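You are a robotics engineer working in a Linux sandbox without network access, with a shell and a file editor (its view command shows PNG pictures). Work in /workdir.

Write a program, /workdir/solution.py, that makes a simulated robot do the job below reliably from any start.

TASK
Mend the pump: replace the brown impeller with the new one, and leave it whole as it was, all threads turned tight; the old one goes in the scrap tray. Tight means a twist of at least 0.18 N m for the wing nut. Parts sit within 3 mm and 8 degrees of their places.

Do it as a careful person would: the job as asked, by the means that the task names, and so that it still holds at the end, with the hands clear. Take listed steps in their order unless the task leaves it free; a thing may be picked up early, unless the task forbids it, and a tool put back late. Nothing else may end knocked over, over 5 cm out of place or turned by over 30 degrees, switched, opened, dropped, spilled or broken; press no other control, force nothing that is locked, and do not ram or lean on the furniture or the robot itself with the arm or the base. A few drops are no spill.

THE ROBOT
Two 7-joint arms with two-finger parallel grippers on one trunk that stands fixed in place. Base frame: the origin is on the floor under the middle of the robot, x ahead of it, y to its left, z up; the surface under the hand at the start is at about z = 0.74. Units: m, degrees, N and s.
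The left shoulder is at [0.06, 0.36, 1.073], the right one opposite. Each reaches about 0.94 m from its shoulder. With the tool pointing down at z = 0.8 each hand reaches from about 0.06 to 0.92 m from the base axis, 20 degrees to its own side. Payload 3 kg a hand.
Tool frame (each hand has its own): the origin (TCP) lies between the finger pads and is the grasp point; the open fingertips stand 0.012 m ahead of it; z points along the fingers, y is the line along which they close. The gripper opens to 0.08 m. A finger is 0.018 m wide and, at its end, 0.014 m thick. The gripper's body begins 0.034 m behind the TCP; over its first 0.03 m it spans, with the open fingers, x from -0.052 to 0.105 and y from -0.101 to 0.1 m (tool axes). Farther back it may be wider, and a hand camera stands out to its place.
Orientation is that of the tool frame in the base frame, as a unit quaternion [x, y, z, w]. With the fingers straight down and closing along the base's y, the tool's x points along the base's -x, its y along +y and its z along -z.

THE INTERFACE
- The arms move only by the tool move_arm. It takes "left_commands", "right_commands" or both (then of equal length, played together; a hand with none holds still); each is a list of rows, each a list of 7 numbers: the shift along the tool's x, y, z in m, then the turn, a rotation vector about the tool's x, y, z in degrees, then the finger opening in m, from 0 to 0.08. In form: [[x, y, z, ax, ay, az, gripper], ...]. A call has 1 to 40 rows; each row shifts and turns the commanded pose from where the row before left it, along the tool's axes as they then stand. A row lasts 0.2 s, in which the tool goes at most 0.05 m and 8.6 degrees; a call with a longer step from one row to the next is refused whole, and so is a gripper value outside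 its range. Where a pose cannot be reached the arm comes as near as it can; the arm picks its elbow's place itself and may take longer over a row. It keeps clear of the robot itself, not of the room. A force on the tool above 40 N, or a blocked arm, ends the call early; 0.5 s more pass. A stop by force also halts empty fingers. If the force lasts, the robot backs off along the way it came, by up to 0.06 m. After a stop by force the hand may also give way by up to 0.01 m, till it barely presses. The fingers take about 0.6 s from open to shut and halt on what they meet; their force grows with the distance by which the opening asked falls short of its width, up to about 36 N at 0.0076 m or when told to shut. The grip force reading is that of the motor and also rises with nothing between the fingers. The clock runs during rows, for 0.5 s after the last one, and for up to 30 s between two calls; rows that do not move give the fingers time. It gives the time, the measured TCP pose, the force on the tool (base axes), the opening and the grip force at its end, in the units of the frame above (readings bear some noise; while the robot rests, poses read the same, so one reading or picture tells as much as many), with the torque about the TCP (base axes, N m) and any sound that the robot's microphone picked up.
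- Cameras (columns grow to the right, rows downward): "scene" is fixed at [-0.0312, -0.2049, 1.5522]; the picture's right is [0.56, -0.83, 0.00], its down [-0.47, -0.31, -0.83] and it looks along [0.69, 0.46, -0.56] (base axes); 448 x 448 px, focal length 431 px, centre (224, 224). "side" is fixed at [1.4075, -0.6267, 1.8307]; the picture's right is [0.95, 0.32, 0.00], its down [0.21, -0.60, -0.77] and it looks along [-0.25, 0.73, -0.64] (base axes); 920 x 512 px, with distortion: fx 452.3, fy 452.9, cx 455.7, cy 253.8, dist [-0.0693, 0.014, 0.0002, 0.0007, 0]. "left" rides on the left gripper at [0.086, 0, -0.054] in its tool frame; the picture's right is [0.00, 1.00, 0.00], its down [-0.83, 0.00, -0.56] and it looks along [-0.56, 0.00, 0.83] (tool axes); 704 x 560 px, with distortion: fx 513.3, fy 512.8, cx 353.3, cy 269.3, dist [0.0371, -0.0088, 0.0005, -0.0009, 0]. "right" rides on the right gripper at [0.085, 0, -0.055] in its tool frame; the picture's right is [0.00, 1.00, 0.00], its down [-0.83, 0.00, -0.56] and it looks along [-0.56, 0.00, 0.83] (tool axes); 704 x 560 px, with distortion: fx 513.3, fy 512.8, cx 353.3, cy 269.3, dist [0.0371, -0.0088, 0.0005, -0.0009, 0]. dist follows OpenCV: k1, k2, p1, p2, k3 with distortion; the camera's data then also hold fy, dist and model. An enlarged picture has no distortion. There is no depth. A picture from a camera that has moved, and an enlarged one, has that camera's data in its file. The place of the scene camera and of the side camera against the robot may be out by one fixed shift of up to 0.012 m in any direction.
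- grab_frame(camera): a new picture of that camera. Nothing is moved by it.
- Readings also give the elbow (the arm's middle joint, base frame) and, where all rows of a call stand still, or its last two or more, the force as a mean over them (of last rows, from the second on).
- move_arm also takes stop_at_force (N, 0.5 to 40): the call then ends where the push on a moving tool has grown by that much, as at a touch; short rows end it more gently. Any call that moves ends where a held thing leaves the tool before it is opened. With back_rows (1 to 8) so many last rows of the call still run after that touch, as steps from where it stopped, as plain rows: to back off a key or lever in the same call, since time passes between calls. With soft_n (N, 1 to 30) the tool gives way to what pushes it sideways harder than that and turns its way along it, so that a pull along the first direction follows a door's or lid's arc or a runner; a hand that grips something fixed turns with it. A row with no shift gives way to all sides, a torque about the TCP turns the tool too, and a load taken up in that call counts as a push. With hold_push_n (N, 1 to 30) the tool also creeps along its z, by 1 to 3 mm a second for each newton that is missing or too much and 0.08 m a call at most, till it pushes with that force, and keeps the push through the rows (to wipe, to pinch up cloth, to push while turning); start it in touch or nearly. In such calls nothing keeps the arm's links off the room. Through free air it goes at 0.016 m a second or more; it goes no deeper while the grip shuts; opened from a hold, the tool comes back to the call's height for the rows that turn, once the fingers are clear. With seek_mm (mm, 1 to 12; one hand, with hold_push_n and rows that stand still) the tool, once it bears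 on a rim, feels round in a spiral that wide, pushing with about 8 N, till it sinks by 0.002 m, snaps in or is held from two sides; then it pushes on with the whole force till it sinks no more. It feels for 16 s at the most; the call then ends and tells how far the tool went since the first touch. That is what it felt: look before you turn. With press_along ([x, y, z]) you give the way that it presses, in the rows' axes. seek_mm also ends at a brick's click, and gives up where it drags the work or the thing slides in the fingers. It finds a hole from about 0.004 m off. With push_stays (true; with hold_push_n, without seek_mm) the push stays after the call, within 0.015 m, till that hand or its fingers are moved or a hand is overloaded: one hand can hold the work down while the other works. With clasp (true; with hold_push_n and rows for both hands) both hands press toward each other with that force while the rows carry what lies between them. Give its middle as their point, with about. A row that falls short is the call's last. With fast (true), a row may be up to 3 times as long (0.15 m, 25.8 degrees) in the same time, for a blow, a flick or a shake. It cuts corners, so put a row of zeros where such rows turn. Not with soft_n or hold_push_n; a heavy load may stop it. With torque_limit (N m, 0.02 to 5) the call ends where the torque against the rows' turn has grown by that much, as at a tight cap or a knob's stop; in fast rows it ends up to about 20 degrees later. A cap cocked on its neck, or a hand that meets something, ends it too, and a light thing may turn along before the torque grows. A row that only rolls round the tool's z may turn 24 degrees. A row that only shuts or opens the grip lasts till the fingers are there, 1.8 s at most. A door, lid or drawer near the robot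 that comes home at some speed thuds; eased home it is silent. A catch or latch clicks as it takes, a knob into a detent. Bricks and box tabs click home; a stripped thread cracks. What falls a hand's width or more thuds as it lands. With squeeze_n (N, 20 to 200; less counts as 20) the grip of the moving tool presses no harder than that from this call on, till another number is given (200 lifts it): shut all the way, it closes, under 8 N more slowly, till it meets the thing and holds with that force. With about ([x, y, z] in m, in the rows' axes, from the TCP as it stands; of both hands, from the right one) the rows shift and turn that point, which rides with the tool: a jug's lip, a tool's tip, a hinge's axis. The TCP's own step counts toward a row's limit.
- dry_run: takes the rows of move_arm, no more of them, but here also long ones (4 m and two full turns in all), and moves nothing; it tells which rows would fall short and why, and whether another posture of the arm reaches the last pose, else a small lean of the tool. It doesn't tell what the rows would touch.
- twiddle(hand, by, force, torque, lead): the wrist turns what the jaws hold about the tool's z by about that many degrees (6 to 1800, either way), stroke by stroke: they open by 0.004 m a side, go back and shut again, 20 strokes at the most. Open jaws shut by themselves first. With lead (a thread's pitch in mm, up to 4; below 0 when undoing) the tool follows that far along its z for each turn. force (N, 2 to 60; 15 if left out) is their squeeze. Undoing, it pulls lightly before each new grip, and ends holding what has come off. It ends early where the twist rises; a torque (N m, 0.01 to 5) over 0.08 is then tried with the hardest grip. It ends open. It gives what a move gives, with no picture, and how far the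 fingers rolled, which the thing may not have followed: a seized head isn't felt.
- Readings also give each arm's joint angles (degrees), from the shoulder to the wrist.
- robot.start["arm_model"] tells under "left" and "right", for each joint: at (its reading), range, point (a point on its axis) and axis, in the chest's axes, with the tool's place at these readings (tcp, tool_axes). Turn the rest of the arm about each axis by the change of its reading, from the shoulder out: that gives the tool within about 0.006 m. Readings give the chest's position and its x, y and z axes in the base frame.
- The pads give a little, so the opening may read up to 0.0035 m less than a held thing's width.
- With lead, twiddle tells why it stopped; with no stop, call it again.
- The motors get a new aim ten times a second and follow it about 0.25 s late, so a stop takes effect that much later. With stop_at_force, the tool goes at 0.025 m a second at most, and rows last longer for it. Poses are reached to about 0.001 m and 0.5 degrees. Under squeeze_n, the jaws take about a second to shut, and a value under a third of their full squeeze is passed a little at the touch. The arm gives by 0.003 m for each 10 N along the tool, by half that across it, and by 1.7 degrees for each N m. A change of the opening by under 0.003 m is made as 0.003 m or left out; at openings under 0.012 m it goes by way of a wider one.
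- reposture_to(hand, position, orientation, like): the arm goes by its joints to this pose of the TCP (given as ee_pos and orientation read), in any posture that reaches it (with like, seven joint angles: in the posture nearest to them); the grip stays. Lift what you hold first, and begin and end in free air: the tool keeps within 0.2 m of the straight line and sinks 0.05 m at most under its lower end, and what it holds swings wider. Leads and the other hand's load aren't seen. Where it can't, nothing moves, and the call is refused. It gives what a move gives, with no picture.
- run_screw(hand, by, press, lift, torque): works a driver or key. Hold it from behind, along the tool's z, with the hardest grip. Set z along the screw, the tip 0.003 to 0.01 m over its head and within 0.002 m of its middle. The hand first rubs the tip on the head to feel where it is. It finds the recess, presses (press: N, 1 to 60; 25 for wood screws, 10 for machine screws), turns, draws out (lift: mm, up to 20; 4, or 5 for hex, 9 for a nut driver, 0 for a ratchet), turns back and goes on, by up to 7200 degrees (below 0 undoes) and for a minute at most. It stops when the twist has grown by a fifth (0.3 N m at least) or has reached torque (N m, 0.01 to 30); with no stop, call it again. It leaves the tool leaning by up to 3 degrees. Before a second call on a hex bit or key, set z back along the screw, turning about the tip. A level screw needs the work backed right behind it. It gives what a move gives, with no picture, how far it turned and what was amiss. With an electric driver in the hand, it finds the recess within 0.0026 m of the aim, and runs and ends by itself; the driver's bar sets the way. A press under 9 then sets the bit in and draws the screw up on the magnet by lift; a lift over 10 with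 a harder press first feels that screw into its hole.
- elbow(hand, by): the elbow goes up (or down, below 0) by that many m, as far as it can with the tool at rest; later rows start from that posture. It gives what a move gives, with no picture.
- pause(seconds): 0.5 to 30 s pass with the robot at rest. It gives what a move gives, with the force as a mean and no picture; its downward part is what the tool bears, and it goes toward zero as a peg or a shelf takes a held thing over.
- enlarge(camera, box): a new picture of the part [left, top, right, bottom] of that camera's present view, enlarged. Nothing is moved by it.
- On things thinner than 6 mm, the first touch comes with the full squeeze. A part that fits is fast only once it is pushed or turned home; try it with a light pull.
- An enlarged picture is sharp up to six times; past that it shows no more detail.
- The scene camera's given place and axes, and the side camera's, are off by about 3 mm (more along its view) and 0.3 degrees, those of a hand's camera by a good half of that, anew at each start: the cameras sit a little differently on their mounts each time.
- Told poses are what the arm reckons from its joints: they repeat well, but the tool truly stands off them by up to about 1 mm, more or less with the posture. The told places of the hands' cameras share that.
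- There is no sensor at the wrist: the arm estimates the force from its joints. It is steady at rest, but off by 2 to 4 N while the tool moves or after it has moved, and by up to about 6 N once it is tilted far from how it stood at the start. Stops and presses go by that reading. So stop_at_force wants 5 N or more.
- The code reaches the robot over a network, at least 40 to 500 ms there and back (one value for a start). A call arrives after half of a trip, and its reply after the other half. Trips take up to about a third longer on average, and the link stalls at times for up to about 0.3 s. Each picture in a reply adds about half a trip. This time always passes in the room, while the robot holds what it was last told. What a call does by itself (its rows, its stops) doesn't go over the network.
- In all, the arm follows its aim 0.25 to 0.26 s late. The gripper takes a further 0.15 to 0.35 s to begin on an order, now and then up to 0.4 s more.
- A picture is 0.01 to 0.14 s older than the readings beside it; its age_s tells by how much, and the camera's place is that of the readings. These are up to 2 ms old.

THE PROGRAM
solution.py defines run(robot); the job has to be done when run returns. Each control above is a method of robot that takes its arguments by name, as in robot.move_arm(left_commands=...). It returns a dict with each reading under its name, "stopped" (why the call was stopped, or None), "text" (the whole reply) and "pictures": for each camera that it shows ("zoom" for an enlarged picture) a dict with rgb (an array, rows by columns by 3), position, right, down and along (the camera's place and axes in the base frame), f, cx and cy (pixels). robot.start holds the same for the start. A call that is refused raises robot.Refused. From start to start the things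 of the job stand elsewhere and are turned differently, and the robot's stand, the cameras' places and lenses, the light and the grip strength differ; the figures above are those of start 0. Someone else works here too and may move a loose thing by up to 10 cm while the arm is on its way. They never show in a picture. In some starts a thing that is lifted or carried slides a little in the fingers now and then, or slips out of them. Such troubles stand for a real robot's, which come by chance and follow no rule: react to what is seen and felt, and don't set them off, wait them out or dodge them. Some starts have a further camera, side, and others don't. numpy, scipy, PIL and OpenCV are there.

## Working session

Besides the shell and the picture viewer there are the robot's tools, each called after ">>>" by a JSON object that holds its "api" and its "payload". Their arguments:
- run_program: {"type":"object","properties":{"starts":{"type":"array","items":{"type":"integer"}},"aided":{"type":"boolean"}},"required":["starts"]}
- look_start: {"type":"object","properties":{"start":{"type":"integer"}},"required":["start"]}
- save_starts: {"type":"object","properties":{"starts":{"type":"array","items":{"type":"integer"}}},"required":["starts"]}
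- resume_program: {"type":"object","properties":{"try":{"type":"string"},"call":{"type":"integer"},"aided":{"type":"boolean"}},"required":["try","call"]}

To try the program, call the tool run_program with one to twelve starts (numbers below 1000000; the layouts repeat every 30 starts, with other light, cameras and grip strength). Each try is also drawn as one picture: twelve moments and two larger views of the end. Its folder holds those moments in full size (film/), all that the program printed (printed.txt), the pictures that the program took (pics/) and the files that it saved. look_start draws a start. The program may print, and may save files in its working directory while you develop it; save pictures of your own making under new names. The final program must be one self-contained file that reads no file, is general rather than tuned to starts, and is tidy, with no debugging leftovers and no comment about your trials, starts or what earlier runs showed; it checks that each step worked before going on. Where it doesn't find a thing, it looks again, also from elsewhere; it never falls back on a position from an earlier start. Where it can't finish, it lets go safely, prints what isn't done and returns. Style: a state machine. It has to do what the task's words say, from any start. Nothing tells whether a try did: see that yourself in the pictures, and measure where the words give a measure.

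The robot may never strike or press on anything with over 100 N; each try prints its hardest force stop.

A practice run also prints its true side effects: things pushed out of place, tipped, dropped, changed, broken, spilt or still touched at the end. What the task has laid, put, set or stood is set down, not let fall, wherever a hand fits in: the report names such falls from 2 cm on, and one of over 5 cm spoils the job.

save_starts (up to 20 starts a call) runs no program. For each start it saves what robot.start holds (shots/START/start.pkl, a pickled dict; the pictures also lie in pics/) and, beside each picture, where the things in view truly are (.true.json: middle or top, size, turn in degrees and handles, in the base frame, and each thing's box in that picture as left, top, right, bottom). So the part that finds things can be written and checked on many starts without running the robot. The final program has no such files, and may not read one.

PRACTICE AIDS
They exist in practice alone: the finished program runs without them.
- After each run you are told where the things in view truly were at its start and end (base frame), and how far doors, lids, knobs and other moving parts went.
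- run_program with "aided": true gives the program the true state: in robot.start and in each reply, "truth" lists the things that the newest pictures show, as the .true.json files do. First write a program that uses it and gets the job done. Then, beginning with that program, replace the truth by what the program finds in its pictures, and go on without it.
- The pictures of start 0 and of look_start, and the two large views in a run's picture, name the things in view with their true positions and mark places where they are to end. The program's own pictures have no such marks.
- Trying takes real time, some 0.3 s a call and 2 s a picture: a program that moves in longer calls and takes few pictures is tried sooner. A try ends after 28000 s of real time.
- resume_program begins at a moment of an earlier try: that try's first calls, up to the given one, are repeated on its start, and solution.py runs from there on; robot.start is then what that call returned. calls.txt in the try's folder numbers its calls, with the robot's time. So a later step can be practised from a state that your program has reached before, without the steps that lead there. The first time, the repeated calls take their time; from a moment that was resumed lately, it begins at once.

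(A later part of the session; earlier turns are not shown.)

```bash
cd /workdir && cat src/c_view.py
```

```text
# ---------------------------------------------------------------- pictures

def camera_pose(picture):
    axes = np.array([picture['right'], picture['down'], picture['along']]).T
    return pose(picture['position'], Rotation.from_matrix(axes).as_matrix())


class Camera:
    """A lens at its told pose, moved by the correction found for its mount."""

    def __init__(self, picture, told, correction):
        self.told, self.camera = told, told @ correction
        self.focal = np.array([picture['f'], picture.get('fy', picture['f'])])
        self.centre = np.array([picture['cx'], picture['cy']]) - PIXEL_MIDDLE
        self.dist = np.array(picture.get('dist', np.zeros(5)), float)
        self.size = np.array(np.shape(picture['rgb'])[1::-1])

    @property
    def eye(self):
        return self.camera[:3, 3]

    def local(self, points):
        return (np.asarray(points) - self.eye) @ self.camera[:3, :3]

    def project(self, points):
        q = self.local(points)
        x, y = np.clip(np.moveaxis(q[..., :2] / np.maximum(q[..., 2:], 1e-3), -1, 0), -1.5, 1.5)
        k1, k2, p1, p2, k3 = self.dist
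        r = x * x + y * y
        gain = 1 + r * (k1 + r * (k2 + r * k3))
        bent = np.stack([x * gain + 2 * p1 * x * y + p2 * (r + 2 * x * x),
                         y * gain + 2 * p2 * x * y + p1 * (r + 2 * y * y)], -1)
        return bent * self.focal + self.centre

    def on_level(self, pixels, z):
        """Where the pixels' rays meet the level z."""
        matrix = np.array([[self.focal[0], 0, self.centre[0]], [0, self.focal[1], self.centre[1]], [0, 0, 1]])
        flat = cv2.undistortPoints(np.asarray(pixels, float).reshape(-1, 1, 2), matrix, self.dist)[:, 0]
        rays = np.c_[flat, np.ones(len(flat))] @ self.camera[:3, :3].T
        return self.eye + rays * ((z - self.eye[2]) / np.minimum(rays[:, 2], -1e-3))[:, None]

    def holds(self, pixels, margin=0):
        return ((pixels >= margin) & (pixels <= self.size - 1 - margin)).all(-1)

    def silhouette(self, shape, frame, size=None, origin=0, zoom=1):
        mask = np.zeros((self.size if size is None else size)[::-1], np.uint8)
        corners = carry(frame, np.vstack([corners for corners, _ in shape.bodies]))
        if self.local(corners)[:, 2].max() > 0.02:
            pixels = np.round((self.project(corners) - origin) * zoom * 8).astype(np.int32)
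            for body in np.split(pixels, np.cumsum([len(corners) for corners, _ in shape.bodies])[:-1]):
                cv2.fillConvexPoly(mask, cv2.convexHull(body), 1, shift=3)
        return mask


def chroma(rgb):
    """Log ratios of red and of blue to green."""
    level = np.log(cv2.GaussianBlur(np.asarray(rgb, np.float32), (0, 0), 1) + 4)
    return level[..., [0, 2]] - level[..., [1]]


def board_tint(rgb):
    """The chroma of the green board in this picture, or None if it shows too little of it."""
    ratios = chroma(rgb)
    green = (ratios[..., 0] < -0.1) & (ratios[..., 1] < -0.05) & (ratios[..., 1] > -0.6)
    return np.median(ratios[green], axis=0) if green.mean() > 0.1 else None


class View(Camera):
    """A picture of a hand camera, with the hand's pose and the fingers that stand in it."""

    def __init__(self, picture, correction, hand, blockers, tint):
        super().__init__(picture, camera_pose(picture), correction)
        self.rgb, self.hand, self.blockers, self.tint = np.asarray(picture['rgb']), hand, blockers, tint
        self.tone = cv2.GaussianBlur(np.sqrt(self.rgb.astype(np.float32) / 255 + 0.02), (0, 0), 0.9)

    def from_hand(self):
        """The same picture with the hand's frame as the world."""
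        view, back = copy.copy(self), inverse(self.hand)
        view.told, view.camera, view.hand = back @ self.told, back @ self.camera, np.eye(4)
        view.blockers = [(shape, back @ frame, grow) for shape, frame, grow in self.blockers]
        return view

    @cached_property
    def colours(self):
        """Masks of the colours, judged against the board's green so that a cast doesn't matter."""
        red, blue = np.moveaxis(chroma(self.rgb) - self.tint, -1, 0)
        green = (abs(red) < 0.12) & (abs(blue) < 0.11)
        return {'green': green,
                'pale': (blue > 0.09) & (red < 0.6) & ~green,
                'brass': (blue < -0.33) & (red < 0.85),
                'brown': (red > 0.25) & (red < 0.85) & (blue < 0.2),
                'red': (red > 0.7) & (blue > -0.15)}

    def covered(self, others=(), margin=3):
        """The pixels taken up by the fingers and by `others`."""
        mask = np.zeros(self.size[::-1], np.uint8)
        for shape, frame, _ in [*self.blockers, *others]:
            mask |= self.silhouette(shape, frame)
        return cv2.dilate(mask, np.ones((2 * margin + 1,) * 2, np.uint8)) > 0

    def sample(self, image, points):
        """The image's values at the points, and which of them the picture holds."""
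        pixels = self.project(points)
        inside = self.holds(pixels, 1) & (self.local(points)[..., 2] > 0.02)
        columns, rows = np.moveaxis(np.clip(np.round(pixels), 0, self.size - 1).astype(int), -1, 0)
        return image[rows, columns], inside

    def hidden(self, points, others=()):
        """Which points lie behind the fingers or behind the (shape, pose, margin) of `others`."""
        covered = np.zeros(len(points), bool)
        for shape, frame, grow in [*self.blockers, *others]:
            back = inverse(frame)
            covered |= shape.hides(carry(back, self.eye), carry(back, points), grow)
        return covered

    def edges_of(self, shape, frame, others=()):
        """The edge points of a part that this picture can show, in the part's frame."""
        eye = carry(inverse(frame), self.eye)
        points, tangents, weights = shape.outline(eye)
        placed = carry(frame, points)
        keep = self.holds(self.project(placed), 3) & (self.local(placed)[:, 2] > 0.02)
        keep[keep] = ~shape.hides(eye, points[keep])
        keep[keep] = ~self.hidden(placed[keep], others)
        return points[keep], tangents[keep], weights[keep]

    def normals(self, points, tangents):
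        """Unit normals in the picture of edges in space, and how broadside they are seen."""
        run = self.project(points + tangents * MM) - self.project(points)
        broadside = np.linalg.norm(run, axis=1) * self.local(points)[:, 2] / (self.focal[0] * MM)
        return unit(run[:, ::-1] * [-1, 1]), np.minimum(broadside, 1)

    def steps_near(self, pixels, normals, reach, count=4):
        """The offsets and strengths of the clearest colour steps along each normal."""
        stride = max(1.0, reach / 24)
        offsets = np.arange(-np.ceil(reach / stride) - 2, np.ceil(reach / stride) + 3) * stride
        line = pixels[:, None] + normals[:, None] * offsets[:, None]
        profile = 0
        for aside in (-1.5, 0, 1.5):
            at = (line + aside * (normals[:, ::-1] * [-1, 1])[:, None]).astype(np.float32)
            profile = profile + cv2.remap(self.tone, at[..., 0], at[..., 1], cv2.INTER_LINEAR,
                                          borderMode=cv2.BORDER_REPLICATE)
        slope = np.linalg.norm(profile[:, 2:] - profile[:, :-2], axis=2) / (6 * stride)
        before, here, after = slope[:, :-2], slope[:, 1:-1], slope[:, 2:]
        peaks = np.where((here > before) & (here >= after), here, 0)
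        place = offsets[2:-2] + stride * 0.5 * (before - after) / np.minimum(before + after - 2 * here, -1e-9)
        best = np.argsort(-peaks, axis=1)[:, :count]
        strength = np.take_along_axis(peaks, best, 1) ** 2
        return np.take_along_axis(place, best, 1), strength / (strength + CLEAR_STEP ** 2)


class Guess:
    """A part's pose under adjustment, tied to `prior` with the standard deviations `sigma`."""

    def __init__(self, shape, frame, sigma, prior=None):
        self.shape, self.pose, self.sigma = shape, frame.copy(), sigma
        self.prior = (frame if prior is None else prior).copy()
        self.score = self.support = self.overlap = 0.0


class Match:
    """The edge points of one part in one picture, with the colour steps found near them."""

    def __init__(self, view, guess, others, reach):
        self.view, self.guess = view, guess
        self.points, tangents, self.weights = view.edges_of(guess.shape, guess.pose, others)
        if len(self.points):
            placed = carry(guess.pose, self.points)
            self.pixels = view.project(placed)
            self.normals, broadside = view.normals(placed, tangents @ guess.pose[:3, :3].T)
            self.weights = self.weights * broadside
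            self.scale = view.focal[0] / np.median(view.local(placed)[:, 2])
            self.offsets, self.strengths = view.steps_near(self.pixels, self.normals, max(4, reach * self.scale))

    def misses(self, blur):
        """For each point: how far its edge lies from it (m), and how sure that edge is."""
        moved = ((self.view.project(carry(self.guess.pose, self.points)) - self.pixels) * self.normals).sum(1)
        errors = (self.offsets - moved[:, None]) / self.scale
        blur = max(blur, 0.8 / self.scale)
        likely = self.strengths * np.exp(-0.5 * np.minimum((errors / blur) ** 2, 60))
        total = likely.sum(1) + 1e-12
        return (likely * errors).sum(1) / total, likely.max(1), blur

    def slopes(self):
        """How the points move along their normals with a step of the part, and of the camera."""
        placed = carry(self.guess.pose, self.points)
        q = self.view.local(placed)
        across = np.c_[self.normals, -(self.normals * q[:, :2]).sum(1) / q[:, 2]]
        across *= (self.view.focal[0] / self.scale / q[:, 2])[:, None]
        push = across @ self.view.camera[:3, :3].T
        return (np.c_[push, np.cross(placed - self.guess.pose[:3, 3], push)],
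                -np.c_[across, np.cross(q, across)])


def fit(guesses, views, reaches=(4, 2, 1, 0.6), others=(), mount=None):
    """Moves the guesses till their edges lie on those in the pictures.

    `reaches` are the search widths in mm, round by round. With `mount`, a Guess of the camera's
    correction, that is adjusted too. Each guess gets the share of its edges found (score) and
    their amount (support).
    """
    unknowns = list(guesses) + ([mount] if mount else [])
    matches = []
    for reach in reaches:
        matches = []
        for view in views:
            for guess in guesses:
                around = [(g.shape, g.pose, -0.2 * MM) for g in guesses if g is not guess]
                matches.append(Match(view, guess, around + list(others), reach * MM))
        matches = [m for m in matches if len(m.points)]
        for blur in np.array([0.5, 0.4, 0.3, 0.25]) * reach * MM:
            weight = np.concatenate([1 / g.sigma ** 2 for g in unknowns])
            matrix = np.diag(weight)
            pull = weight * np.concatenate([gap(g.prior, g.pose) for g in unknowns])
            for match in matches:
                errors, likely, width = match.misses(blur)
                slopes = np.zeros((len(errors), len(weight)))
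                first = 6 * guesses.index(match.guess)
                slopes[:, first:first + 6], of_camera = match.slopes()
                if mount:
                    slopes[:, -6:] = of_camera
                trust = match.weights * likely / (likely + 0.15) / (EDGE_DOUBT * width) ** 2
                matrix += slopes.T @ (slopes * trust[:, None])
                pull += slopes.T @ (errors * trust)
            for guess, step in zip(unknowns, np.linalg.solve(matrix, pull).reshape(-1, 6)):
                guess.pose = nudged(guess.pose, step)
            if mount:
                for view in views:
                    view.camera = view.told @ mount.pose
    for guess in guesses:
        own = [m for m in matches if m.guess is guess]
        guess.support = float(sum(m.weights @ m.misses(0.3 * MM)[1] for m in own))
        guess.score = guess.support / max(sum(m.weights.sum() for m in own), 1.0)


def overlaps(view, shape, evidence, frames, slack):
    """Slides each pose sideways, by `slack` at most, to where its silhouette best covers the evidence.

    The poses lie close together. Returns (overlap, pose) pairs; an overlap of 1 is a perfect one.
    """
    middle = carry(frames[0], shape.middle)
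    scale = view.focal[0] / max(view.local(middle)[2], 0.03)
    zoom = min(1.0, 30 / (shape.radius * scale))
    half, play = int(1.6 * shape.radius * scale * zoom) + 3, int(slack * scale * zoom)
    centre = view.project(middle)
    origin = centre - (half + play) / zoom
    warp = np.array([[zoom, 0, -zoom * origin[0]], [0, zoom, -zoom * origin[1]]])
    window = cv2.warpAffine(cv2.blur(evidence, (int(1 / zoom) | 1,) * 2), warp, (2 * (half + play) + 1,) * 2)
    found = []
    for frame in frames:
        inside = view.silhouette(shape, frame, np.full(2, 2 * half + 1), centre - half / zoom, zoom)
        ring = cv2.dilate(inside, np.ones((9, 9), np.uint8)) - inside
        template = (inside / max(inside.sum(), 1) - ring / max(ring.sum(), 1)).astype(np.float32)
        _, best, _, at = cv2.minMaxLoc(cv2.matchTemplate(window, template, cv2.TM_CCORR))
        before, after = view.on_level([centre, centre + (np.array(at) - play) / zoom], middle[2])
        found.append((best, pose(after - before) @ frame))
    return found


def colour_share(view, guess, colour, others):
    """How much of what the picture can show of the part has the part's colour."""
    visible = (view.silhouette(guess.shape, guess.pose) > 0) & ~view.covered(others, 0)
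    return float(view.colours[colour][visible].sum() / max(visible.sum(), 1))


def locate(view, shape, evidence, groups, slack, sigma, others=(), tries=3):
    """The best Guess for a part, starting from groups of rough poses; None if nothing is like it."""
    rough = [pair for frames in groups for pair in overlaps(view, shape, evidence, frames, slack)]
    rough.sort(key=lambda pair: -pair[0])
    reaches = (8, 5, 3, 2, 1) if shape.radius > 0.05 else (3, 2, 1, 0.6)
    guesses = []
    for overlap, frame in rough[:tries]:
        if overlap > 0.15:
            guess = Guess(shape, frame, sigma)
            fit([guess], [view], reaches, others)
            guess.overlap = overlaps(view, shape, evidence, [guess.pose], 0)[0][0]
            guesses.append(guess)
    return max(guesses, key=lambda guess: (guess.support > 20, guess.score + 0.5 * guess.overlap), default=None)
```

```bash
cd /workdir && cat src/d_arm.py
```

```text
# ---------------------------------------------------------------- the arms
# Poses of a hand have z up the fingers, y along their closing and the camera on the side of -x:
# a hand that points straight down has an upright pose.

TOOL_AXES = pose(rotation=np.diag([-1.0, 1.0, -1.0]))
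WRIST_BACK, WRIST_ASIDE, WRIST_RADIUS, ARM_SPAN = 0.2071, 0.088, 0.085, 0.7194
ROLL_RANGE = 148       # degrees that the wrist may roll to either side of its middle
ROW_SHIFT, ROW_TURN, ROW_ROLL = 0.045, 8.0, 23.0
GUARD_FORCE = 12
PLAIN_POSTURE = [0, 0, 0, 120, 0, 60, 0]


class Trouble(Exception):
    """A step didn't work; the state that raised it may be tried again."""


class Arm:
    """Queues rows for one arm and keeps track of the pose that it was last told."""

    def __init__(self, robot, side):
        self.robot, self.side, self.reading = robot, side, robot.start
        model = robot.start['arm_model'][side]
        self.shoulder = np.add(robot.start['chest position'], model['point'][0])
        self.middle_roll = float(np.mean(model['range'][6]) * np.sign(self.pose[:3, 2] @ model['axis'][6]))
        self.lens = robot.start['pictures'][side]
        self.mount = inverse(self.pose) @ camera_pose(self.lens)
        self.correction, self.calibrated, self.tint = np.eye(4), False, np.array([-0.26, -0.27])
        self.aim, self.opening, self.queue = self.pose, min(self.width, 0.08), []
        self.load, self.least_width = None, 0.0

    @property
    def pose(self):
        rotation = Rotation.from_quat(self.reading[self.side + '_orientation']).as_matrix()
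        return pose(self.reading[self.side + '_ee_pos'], rotation) @ TOOL_AXES

    @property
    def width(self):
        return self.reading[self.side + '_width']

    @property
    def force(self):
        return np.array(self.reading[self.side + '_contact_force'])

    @property
    def torque(self):
        return self.reading[self.side + '_wrist_torque'][2]

    @property
    def twist(self):
        """How far the upper arm is turned about itself, in degrees."""
        return abs(self.reading[self.side + '_joint angles'][2])

    def middle_yaw(self, position):
        """The hand's yaw at this place with the wrist in the middle of its range."""
        return bearing(np.subtract(position[:2], self.shoulder[:2])) + self.middle_roll

    def roll_of(self, hand):
        return wrap(heading(hand) - self.middle_yaw(hand[:3, 3]))

    def wrist(self, hand):
        """Where the forearm ends."""
        shoulder = carry(inverse(hand), self.shoulder)
        return carry(hand, np.r_[unit(shoulder[:2]) * WRIST_ASIDE, WRIST_BACK])

    def spare_reach(self, hand):
        return ARM_SPAN - float(np.linalg.norm(self.wrist(hand) - self.shoulder))

    def reaches(self, hand, spare=0.012):
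        return self.spare_reach(hand) >= spare and abs(self.roll_of(hand)) <= ROLL_RANGE

    def within_reach(self, hand):
        """The pose, drawn towards the shoulder as far as it has to be."""
        inward = np.r_[unit(self.shoulder[:2] - hand[:2, 3]), 0] * 0.005
        while self.spare_reach(hand) < 0.015:
            hand = pose(inward) @ hand
        return hand

    def row(self, hand):
        step = gap(TOOL_AXES @ inverse(self.aim) @ hand @ TOOL_AXES, np.eye(4))
        self.queue.append([*np.round(step[:3], 7).tolist(), *np.round(np.degrees(step[3:]), 5).tolist(),
                           float(self.opening)])
        self.aim = hand

    def line(self, goal, pace=ROW_SHIFT):
        start, step = self.aim, gap(goal, self.aim)
        rows = max(np.linalg.norm(step[:3]) / pace, np.degrees(np.linalg.norm(step[3:])) / ROW_TURN)
        count = int(np.ceil(rows - 1e-4))
        for index in range(count):
            self.row(nudged(start, step * (index + 1) / count))
        return self

    def roll(self, degrees, pace=ROW_ROLL):
        count = max(1, int(np.ceil(abs(degrees) / pace)))
        for _ in range(count):
            self.row(self.aim @ upright(0, 0, 0, degrees / count))
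        return self

    def swing(self, pivot, degrees, pace=ROW_TURN):
        """Turns about the vertical through `pivot`."""
        count = max(1, int(np.ceil(abs(degrees) / pace)))
        for _ in range(count):
            self.row(pose(pivot) @ upright(0, 0, 0, degrees / count) @ pose(-pivot) @ self.aim)
        return self

    def move(self, goal, pace=ROW_SHIFT):
        """A straight line on which the wrist turns the way that its range allows."""
        yaw, goal_yaw = (self.middle_yaw(hand[:3, 3]) + self.roll_of(hand) for hand in (self.aim, goal))
        on_the_way = min(90.0, ROW_TURN * distance(goal, self.aim) / pace)
        extra = goal_yaw - yaw - np.clip(goal_yaw - yaw, -on_the_way, on_the_way)
        if abs(extra) > ROW_TURN:
            self.line(nudged(self.aim, gap(goal @ upright(0, 0, 0, -extra), self.aim) / 2), pace).roll(extra)
        return self.line(goal, pace)

    def rise(self, height, pace=ROW_SHIFT):
        return self.line(self.aim @ pose((0, 0, height)), pace)

    def jaws(self, opening):
        self.opening = opening
        return self.rest(1)

    def rest(self, count=3):
        for _ in range(count):
            self.row(self.aim)
        return self

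    def run(self, **limits):
        """Plays the queued rows. True if nothing stopped them."""
        rows, self.queue = self.queue, []
        for first in range(0, len(rows), 40):
            self.reading = self.robot.move_arm(**{self.side + '_commands': rows[first:first + 40]}, **limits)
            if self.reading['stopped']:
                note('stop', self.side, self.reading['stopped'][:110], self.force, where(self.pose))  # dev
                self.aim = self.pose
                if self.load:
                    self.rest(2)
                    rows, self.queue = self.queue, []
                    self.reading = self.robot.move_arm(**{self.side + '_commands': rows})
                self.check_load()
                return False
        self.check_load()
        return True

    def check_load(self):
        if self.load and self.width < self.least_width:
            part, self.load = self.load, None
            part.place, part.pose = 'lost', self.pose @ part.grip
            raise Trouble(f'the {part.name} slipped out of the fingers')

    def can_go(self, goal):
        """Asks, without moving, whether the arm gets to the goal from where it stands."""
        start = self.aim
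        rows, self.queue, self.aim = self.move(goal).queue[:40], [], start
        text = self.robot.dry_run(**{self.side + '_commands': rows})['text']
        note('dry', where(goal), text[:200])  # dev
        return 'would fall short: row' not in text

    def route(self, goal, height):
        """Queues the way to the goal; a long way leads over the level `height`."""
        if height and np.linalg.norm((goal - self.aim)[:2, 3]) > 0.012:
            if self.aim[2, 3] < height:
                self.line(raised(self.aim, height - self.aim[2, 3])).rest(1)
            self.move(raised(goal, max(0.0, height - goal[2, 3]))).rest(1)
        return self.move(goal)

    def go(self, goal, height=None):
        """Goes through free air to the goal and makes sure that it got there."""
        for _ in range(3):
            if not self.route(goal, height).rest().run() and 'left the tool' not in self.reading['stopped']:
                raise Trouble(f'the {self.side} arm was stopped on its way')
            miss = gap(goal, self.pose)
            if np.linalg.norm(miss[:3]) < 0.002 and np.linalg.norm(miss[3:]) < np.radians(2):
                return
            note('short', self.side, miss.round(4), where(goal), self.reading[self.side + '_joint angles'], [l for l in self.reading['text'].split('\n') if 'short' in l])  # dev
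            self.aim = self.pose
        raise Trouble(f'the {self.side} arm cannot get to its place')

    def lift_elbow(self):
        before = self.reading[self.side + '_joint angles'], self.pose  # dev
        with suppress(self.robot.Refused):
            self.reading = self.robot.elbow(hand=self.side, by=0.3)
        note('elbow', self.side, before[0], self.reading[self.side + '_joint angles'], (gap(self.pose, before[1])[:3] * 1000).round(1))  # dev

    def unwind(self):
        """Takes a plain posture at the place where the shoulder can turn with the hand at rest."""
        place = upright(*self.shoulder + (0.52, 0, 0))
        self.go(place, self.aim[2, 3])
        self.lift_elbow()
        orientation = Rotation.from_matrix((place @ TOOL_AXES)[:3, :3]).as_quat()
        with suppress(self.robot.Refused):
            self.reading = self.robot.reposture_to(hand=self.side, position=place[:3, 3].tolist(),
                                                   orientation=orientation.tolist(), like=PLAIN_POSTURE)
        note('unwind', self.side, self.reading[self.side + '_joint angles'], where(self.pose))  # dev

    def travel(self, goal, height):
        """Goes to the goal by way of the level `height`. An elbow that has wandered is brought back first."""
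        if self.twist > 35 and np.linalg.norm((goal - self.aim)[:2, 3]) > 0.012:
            if self.aim[2, 3] < height:
                self.go(raised(self.aim, height - self.aim[2, 3]))
            self.lift_elbow()
            if self.twist > 80:
                self.unwind()
        self.go(goal, height)

    def settle(self, goal):
        """Takes out what the joints' friction leaves of the way to the goal."""
        for _ in range(3):
            miss = gap(goal, self.pose)
            if np.linalg.norm(miss[:2]) < 0.3 * MM and abs(miss[2]) < 0.5 * MM and abs(miss[3:]).max() < 0.008:
                break
            miss[3:] *= abs(miss[3:]) > 0.006
            self.line(nudged(self.aim, miss)).rest(2).run()
        note('settle', (gap(goal, self.pose)[:3] * 1000).round(1), np.degrees(gap(goal, self.pose)[3:]).round(1))  # dev

    def lower(self, depth, pace=0.005, guard=GUARD_FORCE):
        """Goes gently down the fingers' line. Returns how far it fell short of the depth."""
        start = self.pose
        self.rise(-depth, pace).rest(2).run(stop_at_force=guard)
        return depth + (inverse(start) @ self.pose)[2, 3]

    def touch_down(self, goal, beyond, pace=0.005):
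        """Goes gently to a little under the goal, or till it touches. Returns its height over the goal."""
        self.line(raised(goal, -beyond), pace).rest(2).run(stop_at_force=GUARD_FORCE)
        return self.pose[2, 3] - goal[2, 3]

    def feel_in(self):
        """Feels round on what the held part bears on, till the part sinks."""
        self.rest().run(hold_push_n=8, seek_mm=4)
        self.aim = self.pose

    def bear_down(self, force):
        """Presses straight down and keeps the push till this hand is moved again."""
        down = -(self.aim @ TOOL_AXES)[2, :3]
        return self.rest(12).run(hold_push_n=force, press_along=down.tolist(), push_stays=True)

    def look(self, at=None, radius=0.0):
        """A picture of the hand's camera, enlarged round the point `at` if there is one."""
        if at is None:
            picture = self.robot.grab_frame(camera=self.side)['pictures'][self.side]
            tint = board_tint(picture['rgb'])
            self.tint = self.tint if tint is None else tint
        else:
            camera = Camera(self.lens, self.pose @ self.mount, self.correction)
            share = np.clip(radius * camera.focal[0] / camera.local(at)[2] * 2 / camera.size[1], 1 / 6, 1)
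            half = camera.size * share / 2
            middle = np.clip(camera.project(at), half, camera.size - half)
            corners = np.round(np.r_[middle - half, middle + half]).astype(int).tolist()
            picture = self.robot.enlarge(camera=self.side, box=corners)['pictures']['zoom']
        hand = camera_pose(picture) @ inverse(self.mount)
        margin = (0.8 if self.calibrated else 3) * MM
        fingers = [(FINGER, hand @ upright(0, 0, 0, side) @ pose((0, self.width / 2, 0)) @ TOOL_AXES, margin)
                   for side in (0, 180)]
        return View(picture, self.correction, hand, fingers, self.tint)
```

```bash
cd /workdir && cat src/e_bench.py
```

```text
# ---------------------------------------------------------------- what lies on the bench

BOARD_Z, TABLE_Z, TRAY_FLOOR = 0.75, 0.74, 4 * MM
CELL = 0.005
GRID = np.dstack(np.meshgrid(np.arange(0.3, 1.0, CELL), np.arange(-0.6, 0.8, CELL), BOARD_Z, indexing='ij'))

# The gripper's body, its counterweight, its camera and the wrist: least and greatest x, half width, underside.
HAND_BLOCKS = [(-0.025, 0.025, 0.101, 0.034), (0, 0.053, 0.018, 0.04), (-0.106, 0, 0.018, 0.044),
               (-0.08, 0.08, 0.085, 0.105)]

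LYING = 55             # degrees of lean from which a part counts as fallen over


@dataclass(eq=False)
class Part:
    """A loose thing: its looks, how it is gripped, and where it is."""

    name: str
    shape: Shape
    colour: str
    period: float                # degrees after which it looks the same
    grip_height: float = 0.0     # where on its axis the fingers take it when it stands
    grip_yaws: tuple = ()
    opening: float = 0.0
    width: float = 0.0
    side_height: float = 0.0     # where on its axis they take it when it lies
    side_width: float = 0.0
    attitudes: tuple = ()        # how it may rest other than upright
    place: str = 'lost'          # 'pump', 'bench', 'hand', 'tray' or 'lost'
    pose: np.ndarray = None
    grip: np.ndarray = None      # its pose in the hand

    def fits_jaws(self, width):
        return 0.45 * self.width < width < self.width + 0.004

    @property
    def middle(self):
        return carry(self.pose, self.shape.middle)

    @property
    def is_small(self):
        return self.shape.radius < 0.03

    def turned(self, frame, step):
        """The pose at all yaws that look different."""
        return [frame @ upright(0, 0, 0, yaw) for yaw in np.arange(0, self.period, step)]


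def resting(shape, tilt, spin, level=0.0):
    """The pose of a shape that is spun about its axis, tilted, and laid down with its middle over the origin."""
    frame = pitched(tilt) @ upright(0, 0, 0, spin)
    x, y, _ = carry(frame, shape.middle)
    return pose((-x, -y, level - shape.bottom(frame))) @ frame


def cell_of(point):
    cell = np.round((point[:2] - GRID[0, 0, :2]) / CELL).astype(int)
    return tuple(np.clip(cell, 0, np.subtract(GRID.shape[:2], 1)))


def make_nut(number):
    return Part(f'wing nut {number}', NUT, 'brass', 180, grip_height=25 * MM, grip_yaws=(0, 180),
                opening=0.014, width=0.0026, side_height=16.5 * MM, side_width=0.0275,
                attitudes=tuple(resting(NUT, *angles) for angles in ((97, 75), (97, 105), (130, 75), (49, 0), (74, 0))))


def make_impeller(name, colour):
    over_the_edge = [resting(IMPELLER, 20, spin, TABLE_Z - BOARD_Z) for spin in (0, 22, 45, 68)]
    on_its_side = [resting(IMPELLER, tilt, 45) for tilt in (90, 123)]
    yaws = [between + quarter for between in (45, 15, 75) for quarter in (0, 90, 180, 270)]
    return Part(name, IMPELLER, colour, 90, grip_height=26.5 * MM, grip_yaws=tuple(yaws), opening=0.034,
                width=0.015, side_height=22 * MM, side_width=0.015,
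                attitudes=(*over_the_edge, *on_its_side))


def make_housing():
    return Part('housing', HOUSING, 'pale', 360, grip_height=54 * MM, grip_yaws=(90, 210, 330, 30, 150, 270),
                opening=0.048, width=0.028)


class Bench:
    """The parts, and a map of where the board was last seen bare."""

    def __init__(self):
        self.motor = Part('motor', MOTOR, 'pale', 360)
        self.tray = Part('scrap tray', TRAY, 'red', 90)
        self.housing = make_housing()
        self.nuts = [make_nut(number) for number in (1, 2, 3)]
        self.old, self.new = make_impeller('brown impeller', 'brown'), make_impeller('new impeller', 'pale')
        self.parts = [self.motor, self.tray, self.housing, self.old, self.new, *self.nuts]
        for part in (self.housing, self.old, *self.nuts):
            part.place = 'pump'
        self.bare = np.zeros(GRID.shape[:2], bool)
        self.board = np.zeros(GRID.shape[:2], bool)

    def seat(self, part):
        """The pose in which the part belongs on the motor."""
        if part in self.nuts:
            return self.motor.pose @ pose(STUDS[self.nuts.index(part)] + (0, 0, NUT_SEAT))
        return self.motor.pose @ pose((0, 0, HOUSING_SEAT if part is self.housing else IMPELLER_SEAT))

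    def seated(self):
        return [part for part in self.parts if part.place == 'pump']

    def put_motor(self, frame):
        """Moves the motor in the mind's eye, with all that sits on it."""
        before, self.motor.pose = self.motor.pose, frame
        for part in self.seated():
            part.pose = self.seat(part) if before is None else frame @ inverse(before) @ part.pose

    def in_tray(self, part):
        inside = carry(inverse(self.tray.pose), part.middle)
        return abs(inside[:2]).max() < 0.04 and inside[2] < 0.025

    def others(self, *but):
        """The known parts as things that hide others."""
        return [(part.shape, part.pose, -0.2 * MM) for part in self.parts
                if part.pose is not None and part.place != 'lost' and part not in but]

    def around(self, part):
        """The things that may hide this part. The tray doesn't hide what lies in it."""
        if part is self.motor:
            return self.others(part, *self.seated())
        return self.others(part, self.tray) if part.is_small else self.others(part)

    def survey(self, view):
        """Enters into the map what the picture shows of the board."""
        green, inside = view.sample(view.colours['green'], GRID)
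        clear = inside & ~view.sample(view.covered(self.others(), 6), GRID)[0]
        clear &= np.linalg.norm(GRID - view.eye, axis=-1) < 2.2 * (view.eye[2] - BOARD_Z)
        self.bare[clear] = green[clear]
        self.board |= cv2.morphologyEx((clear & green).astype(np.uint8), cv2.MORPH_OPEN, np.ones((5, 5))) > 0

    def board_outline(self, margin=0.0):
        """The cells within `margin` of the board."""
        mask = np.zeros(GRID.shape[:2], np.uint8)
        cells = np.argwhere(self.board)[:, ::-1].astype(np.int32)
        if len(cells):
            middle, size, angle = cv2.minAreaRect(cells)
            corners = cv2.boxPoints((middle, tuple(np.maximum(np.add(size, 2 * margin / CELL), 1)), angle))
            cv2.fillConvexPoly(mask, np.round(corners).astype(np.int32), 1)
        return mask > 0

    def back_edge(self):
        return GRID[self.board_outline()][:, 0].max(initial=0.0)

    def evidence(self, view, part):
        """Plus one half where the picture has the part's colour, minus where not, 0 where known things explain it."""
        others = self.around(part)
        alike = [other for other in others if other[0] is NUT] if part.shape is NUT else others
        coloured = view.colours[part.colour]
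        explained = np.where(coloured, view.covered(alike, 2), view.covered(others, 0))
        return np.where(explained, 0, coloured - 0.5).astype(np.float32)

    def seeds(self, view, part, shape, evidence):
        """The places on and by the board where the picture has most of the part's colour."""
        values, inside = view.sample(cv2.blur(np.float32(evidence > 0), (5, 5)), GRID + shape.middle * 0.7)
        values = values * inside
        if not part.is_small:
            values = values * self.board_outline(0.01)
        size = 0.4 * shape.radius / CELL
        blob = cv2.GaussianBlur(values, (0, 0), size) - cv2.GaussianBlur(values, (0, 0), 2.5 * size)
        peaks = (blob >= cv2.dilate(blob, np.ones((2 * int(size) + 3,) * 2))) & (blob > 0.05)
        peaks &= self.board_outline(0.15 if part.is_small else 0.01) & (GRID[..., 0] < self.back_edge() + 0.02)
        return list(GRID[peaks][np.argsort(-blob[peaks])[:4 if part.is_small else 2]])

    def on_flange(self, view, seeds, shape):
        """The places on the pump's flange that look the same as the seeds."""
        if self.motor.pose is None or not seeds:
            return []
        level = BOARD_Z + NUT_SEAT
        places = view.on_level(view.project(seeds + shape.middle * 0.7), level + 0.7 * shape.middle[2])
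        return [np.r_[place[:2], level] for place in places
                if np.linalg.norm(place[:2] - self.motor.pose[:2, 3]) < 0.065]

    def obstacles(self, *but):
        """Points on the known parts, and on the leaflet that leans back behind the board."""
        sideways, height = np.mgrid[-0.6:0.8:0.01, 0:0.27:0.01].reshape(2, -1)
        points = [np.c_[self.back_edge() + 0.02 + 0.7 * height, sideways, TABLE_Z + height]]
        if self.motor not in but:
            points.append(carry(self.motor.pose, MOTOR_BODY.points))
        return np.vstack(points + [carry(frame, shape.points) for shape, frame, _ in self.others(*but)])

    def room(self, *but):
        """For each cell, the distance to the nearest thing or to the end of the bare board."""
        free = self.bare & self.board_outline()
        for part in self.parts:
            if part.place in ('bench', 'pump') and part not in but:
                cells = (carry(part.pose, part.shape.points)[:, 1::-1] - GRID[0, 0, 1::-1]) / CELL
                hull = cv2.convexHull(np.round(cells).astype(np.int32))
                free &= cv2.fillConvexPoly(np.zeros(free.shape, np.uint8), hull, 1) == 0
        return cv2.distanceTransform(free.astype(np.uint8), cv2.DIST_L2, 5) * CELL


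def clearance(hand, opening, obstacles):
    """The least distance of the hand from the obstacles and the board, as it comes down its fingers' line."""
    x, y, z = carry(inverse(hand), obstacles).T
    fingers = [(-0.012, 0.012, opening / 2 + 0.026, 0.008), (-0.009, 0.009, opening / 2 + 0.015, -0.012)]
    least = np.inf
    for x0, x1, half, bottom in HAND_BLOCKS + fingers:
        gaps = np.maximum([np.maximum(x0 - x, x - x1), abs(y) - half, bottom - z], 0)
        least = min(least, np.linalg.norm(gaps, axis=0).min())
    corners = [(x, y, bottom) for x0, x1, half, bottom in HAND_BLOCKS for x in (x0, x1) for y in (-half, half)]
    return float(min(least, carry(hand, corners)[:, 2].min() - BOARD_Z))


def room_for(arm, hand, opening, obstacles):
    """The clearance of a hand that may lean far, and of its wrist; below zero if the arm doesn't reach."""
    if not arm.reaches(hand):
        return -1.0
    wrist = arm.wrist(hand)
    at_wrist = min(np.linalg.norm(obstacles - wrist, axis=1).min(), wrist[2] - BOARD_Z) - WRIST_RADIUS
    return min(clearance(hand, opening, obstacles), at_wrist)
```

```bash
cd /workdir && sed -n 1,270p src/f_see.py
```

```text
# ---------------------------------------------------------------- looking and handling

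WIDE = 0.044           # an opening that goes round a small part however it lies
TIPS, PAD = 0.0124, 0.009    # how far the fingertips stand ahead of the hand, and half their width
RIGHTINGS = ((180, -26, 50), (0, 43, -30))    # the hand's yaw, and its pitch to take a part and to stand it up


def is_sure(guess, score=0.6, overlap=0.4):
    return guess is not None and guess.score > score and guess.overlap > overlap and guess.support > 20


def on_tiptoe(point, yaw, pitch):
    """The pose of a leaning hand whose fingertips stand to both sides of `point`."""
    return upright(*point, yaw) @ pitched(pitch) @ pose((-np.sign(pitch) * PAD, 0, TIPS))


def levelled(frame):
    """The pose without a lean that is too small to be real."""
    return upright(*frame[:3, 3], heading(frame)) if lean(frame) < 4 else frame


class Worker:
    """Finds, picks up and sets down the parts with either arm."""

    def __init__(self, robot):
        self.left, self.right = Arm(robot, 'left'), Arm(robot, 'right')
        self.arm = self.left
        self.bench = Bench()
        self.home = None

    # -- getting about

    def other(self, arm):
        return self.right if arm is self.left else self.left

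    @property
    def arms(self):
        """The working arm, then the helping one."""
        return self.arm, self.other(self.arm)

    def safe_height(self, arm):
        tops = [shape.top(frame) for shape, frame, _ in self.bench.others(arm.load)]
        return max(tops, default=BOARD_Z + 0.12) + 0.02 + (arm.load.grip_height if arm.load else 0.012)

    def travel(self, arm, goal):
        self.park(self.other(arm))
        arm.travel(goal, self.safe_height(arm))

    def park(self, arm):
        place = upright(0.36, 1.3 * arm.shoulder[1], BOARD_Z + 0.33)
        if distance(place, arm.aim) > 0.02:
            arm.travel(place, BOARD_Z + 0.25)

    def look(self, arm):
        view = arm.look()
        if arm.load:
            arm.load.pose = view.hand @ arm.load.grip
        self.bench.survey(view)
        return view

    def look_down_on(self, arm, point, height, roll=0.0):
        """A picture with `point` in its middle, taken with the hand at least `height` above it."""
        height = max(height, self.safe_height(arm) - point[2])
        back = max(0.0, (height + 0.055) * np.tan(np.radians(29)) - 0.085)
        hand = upright(*point, arm.middle_yaw(point) + roll) @ pose((-back, 0, height))
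        self.travel(arm, arm.within_reach(hand))
        return self.look(arm)

    def nearer_arm(self, point):
        return self.arm if self.arm.spare_reach(pose(point)) > -0.05 else self.other(self.arm)

    # -- finding

    def spot(self, view, part):
        """Looks for a loose part anywhere in the picture."""
        bench = self.bench
        shape = PUMP if part is bench.motor and bench.housing.place == 'pump' else part.shape
        others, evidence = bench.around(part), bench.evidence(view, part)
        seeds = bench.seeds(view, part, shape, evidence)
        if part.is_small:
            seeds += bench.on_flange(view, seeds, shape)
            groups = [part.turned(pose(seed), 15) for seed in seeds]
            guess = locate(view, shape, evidence, groups, 0.012, spread(10, 2, 1, 15), others)
            if not is_sure(guess, 0.8):
                groups = [[upright(*seed, way) @ attitude for attitude in part.attitudes for way in range(0, 360, 20)]
                          for seed in seeds]
                leaning = locate(view, shape, evidence, groups, 0.012, spread(10, 6, 12, 15), others, 10)
                if leaning and (not guess or leaning.score > guess.score + 0.05):
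                    guess = leaning
        else:
            groups = [part.turned(pose(seed), 8) for seed in seeds]
            guess = locate(view, shape, evidence, groups, 0.05, spread(20, 2, 0.3, 10), others, 6)
        shown('spot ' + part.name, view, guess)  # dev
        return guess if is_sure(guess, 0.45 if part is bench.tray else 0.5, 0.25 if part.is_small else 0.35) else None

    def found(self, part, frame):
        bench = self.bench
        if part is bench.motor:
            if self.home is not None:
                moves = np.linalg.norm(carry(frame, STUDS) - carry(part.pose, STUDS), axis=1)
                if moves.min() > 0.02:  # carried off by someone, not turned about a stud by the hand
                    self.home = frame @ inverse(part.pose) @ self.home
            bench.put_motor(frame)
        else:
            part.pose = levelled(frame)
        part.place = 'tray' if part is bench.old and bench.in_tray(part) else 'bench'

    def search_views(self, near):
        """The arms with their pictures: round the point `near` first, then all along the bench."""
        if near is not None:
            arm = self.nearer_arm(near)
            for roll in (30, -60, 120, -140):
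                yield arm, self.look_down_on(arm, (*near[:2], BOARD_Z), 0.24, roll)
        for arm in self.arms:
            side = np.sign(arm.shoulder[1])
            for x, y, height in ((0.42, 0.26, 0.43), (0.42, -0.02, 0.43), (0.6, 0.0, 0.3), (0.6, 0.22, 0.3),
                                 (0.6, 0.44, 0.3), (0.38, 0.36, 0.28), (0.38, 0.1, 0.28)):
                self.travel(arm, upright(x, side * y, BOARD_Z + height))
                yield arm, self.look(arm)

    def search(self, part):
        """Finds a part that is not where it was."""
        part.place = 'lost'
        for _, view in self.search_views(part.pose[:3, 3]):
            guess = self.spot(view, part)
            if guess and part.is_small:
                guess = self.size_up(part, carry(guess.pose, part.shape.middle))
            if guess:
                return self.found(part, guess.pose)
        raise Trouble(f'the {part.name} is nowhere to be seen')

    def size_up(self, part, point):
        """Measures from three sides a small part that rests near `point`, anyhow and on anything."""
        arm = self.nearer_arm(point)
        views = [self.look_down_on(arm, point, 0.1, roll) for roll in (115, 0, -115)]
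        guesses = []
        for view in views:
            rough = self.spot(view, part)
            if rough:
                ray = carry(rough.pose, part.shape.middle) - view.eye
                for level in (TABLE_Z, BOARD_Z, BOARD_Z + 0.005, part.shape.bottom(rough.pose)):
                    slid = pose(ray / ray[2] * (level - part.shape.bottom(rough.pose))) @ rough.pose
                    guesses.append(Guess(part.shape, slid, spread(5, 5, 10, 10)))
                    fit(guesses[-1:], views, (5, 3, 2, 1, 0.6), self.bench.around(part))
        best = max(guesses, key=lambda guess: guess.support, default=None)
        shown('size up ' + part.name, views[-1], best)  # dev
        return best if best and best.score > (0.5 if arm.calibrated else 0.35) else None

    def refit(self, views, part, sigma):
        """The part's pose adjusted to the pictures, if it still is about where it was."""
        others = self.bench.around(part)
        guess = Guess(part.shape, part.pose, sigma)
        fit([guess], views, (3, 2, 1, 0.6) if part.is_small else (5, 3, 2, 1), others)
        guess.overlap = colour_share(views[-1], guess, part.colour, others)
        shown('refit ' + part.name, views[-1], guess)  # dev
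        return guess if is_sure(guess, 0.5 if part is self.bench.tray else 0.6, 0.3) else None

    def sight(self, view, part):
        """Measures a loose part anew. If the picture doesn't show it, searches for it and returns False."""
        sigma = spread(5, 0.8, 0.7, 10) if lean(part.pose) < 4 else spread(5, 4, 8, 10)
        guess = self.refit([view], part, sigma) or self.spot(view, part)
        if guess is None:
            self.search(part)
        else:
            self.found(part, guess.pose)
        return guess is not None

    def fit_pump(self, view):
        """Adjusts the pump's pose to the picture. False if it isn't about where it was."""
        bench = self.bench
        closed = bench.housing.place == 'pump'
        others = bench.others(bench.motor, *[part for part in bench.seated() if closed and part not in bench.nuts])
        level = upright(*bench.motor.pose[:2, 3], BOARD_Z, heading(bench.motor.pose))
        whole = Guess(PUMP if closed else MOTOR, bench.motor.pose, spread(5, 1, 0.2, 4), level)
        fit([whole], [view], (4, 2, 1, 0.6), others)
        shown('pump', view, whole)  # dev
        if whole.score < 0.5 or whole.support < 60:
            return False
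        bench.put_motor(whole.pose)
        if closed:
            motor = Guess(MOTOR, whole.pose, spread(0.5, 0.05, 0.03, 0.5))
            housing = Guess(HOUSING, bench.seat(bench.housing), spread(0.5, 0.05, 0.03, 0.5))
            fit([motor, housing], [view], (1, 0.6), others)
            bench.put_motor(motor.pose)
            bench.housing.pose = housing.pose
        return True

    def sight_pump(self, view):
        """Measures the pump anew. If it is gone from its place, finds it and gives up the step."""
        motor, before = self.bench.motor, self.bench.motor.pose
        if self.fit_pump(view):
            return
        guess = self.spot(view, motor)
        if guess:
            self.found(motor, guess.pose)
        if not guess or not self.fit_pump(view):
            self.search(motor)
        elif distance(motor.pose, before) < 0.02:
            return
        raise Trouble('the pump was not where it had been')

    def calibrate_camera(self, arm, part, shape):
        """Finds how the camera sits on its mount from pictures of one thing with the wrist rolled round."""
        bench = self.bench
        height = max(shape.top(part.pose) + 0.06, self.safe_height(arm))
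        place = arm.within_reach(upright(*part.pose[:2, 3], height))
        views = []
        for roll in (135, 45, -45, -135):
            self.travel(arm, place @ upright(0, 0, 0, arm.middle_yaw(place[:3, 3]) + roll))
            views.append(self.look(arm))
        others = bench.others(part, bench.housing, bench.old) if shape is PUMP else bench.around(part)
        if lean(part.pose) < 4:
            level = TABLE_Z if part.pose[2, 3] < (TABLE_Z + BOARD_Z) / 2 else BOARD_Z
            prior = upright(*part.pose[:2, 3], level, heading(part.pose))
            guess = Guess(shape, part.pose, spread(10, 0.3, 0.3, 8), prior)
        else:
            guess = Guess(shape, part.pose, spread(10, 4, 8, 8))
        mount = Guess(None, arm.correction, spread(2.5, 2.5, 0.2, 0.2), np.eye(4))
        fit([guess], views, (10, 7, 5, 3, 2, 1, 0.7), others, mount)
        shown('calibrate', views[1], guess); note('mount', arm.side, where(mount.pose), np.degrees(gap(mount.pose, np.eye(4))[3:]).round(2))  # dev
        if guess.score < 0.5:
            self.search(part)
            raise Trouble(f'the {part.name} could not be measured')
        arm.correction, arm.calibrated = mount.pose, True
        self.found(part, guess.pose)

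    def sight_load(self, arm, view=None):
        """Measures how the part sits between the fingers. False if it can't be made out there."""
        part = arm.load
        if view is None and part.is_small:
            view = arm.look(carry(arm.pose @ part.grip, part.shape.middle), 1.3 * part.shape.radius)
        view = view or self.look(arm)
        seen = view.from_hand()
        sigma = np.r_[np.array([2, 0.6, 1.2]) * MM, np.radians([1.5, 5, 1.5 if part.shape is NUT else 5])]
        guess = Guess(part.shape, part.grip, sigma)
        fit([guess], [seen], (2, 1, 0.6, 0.4) if part.is_small else (4, 2, 1, 0.6))
        if guess.score < 0.7:
            for pitch, slide in ((-24, 0), (-12, 0), (0, -0.003), (0, 0.003), (12, 0), (24, 0)):
                other = Guess(part.shape, raised(pitched(pitch), slide) @ part.grip, 2.5 * sigma)
                fit([other], [seen], (6, 4, 2, 1, 0.6))
                guess = other if other.score > guess.score + 0.04 else guess
        shown('load ' + part.name, seen, guess); note('  grip moved', (gap(guess.pose, part.grip)[:3] * 1000).round(2), np.degrees(gap(guess.pose, part.grip)[3:]).round(1))  # dev
        if guess.score > 0.45:
            part.grip = guess.pose
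        part.pose = view.hand @ part.grip
        return guess.score > 0.45

    # -- picking up

    def grasp_for(self, arm, part, frame=None, goals=()):
        """The best pose of the hand on the standing part that also serves at one of the goals, or None."""
        frame = levelled(part.pose if frame is None else frame)
        if lean(frame) > LYING:
            return None
        obstacles = self.bench.obstacles(part)
        best, best_merit = None, -np.inf
        for rank, yaw in enumerate(part.grip_yaws):
            grip = upright(0, 0, part.grip_height, yaw)
            hand = frame @ grip
            if arm.reaches(hand) and (not goals or any(arm.reaches(goal @ grip) for goal in goals)):
                room = 0.02 if part.place == 'pump' else clearance(hand, part.opening, obstacles)
                twist = abs(arm.roll_of(hand) + 20 * np.sign(arm.middle_roll))
                merit = min(room, 0.02) - 0.0004 * rank - 0.00002 * twist
                if room > 0.003 and merit > best_merit:
                    best, best_merit = hand, merit
        return best

    def hover(self, arm, part, goals=()):
```

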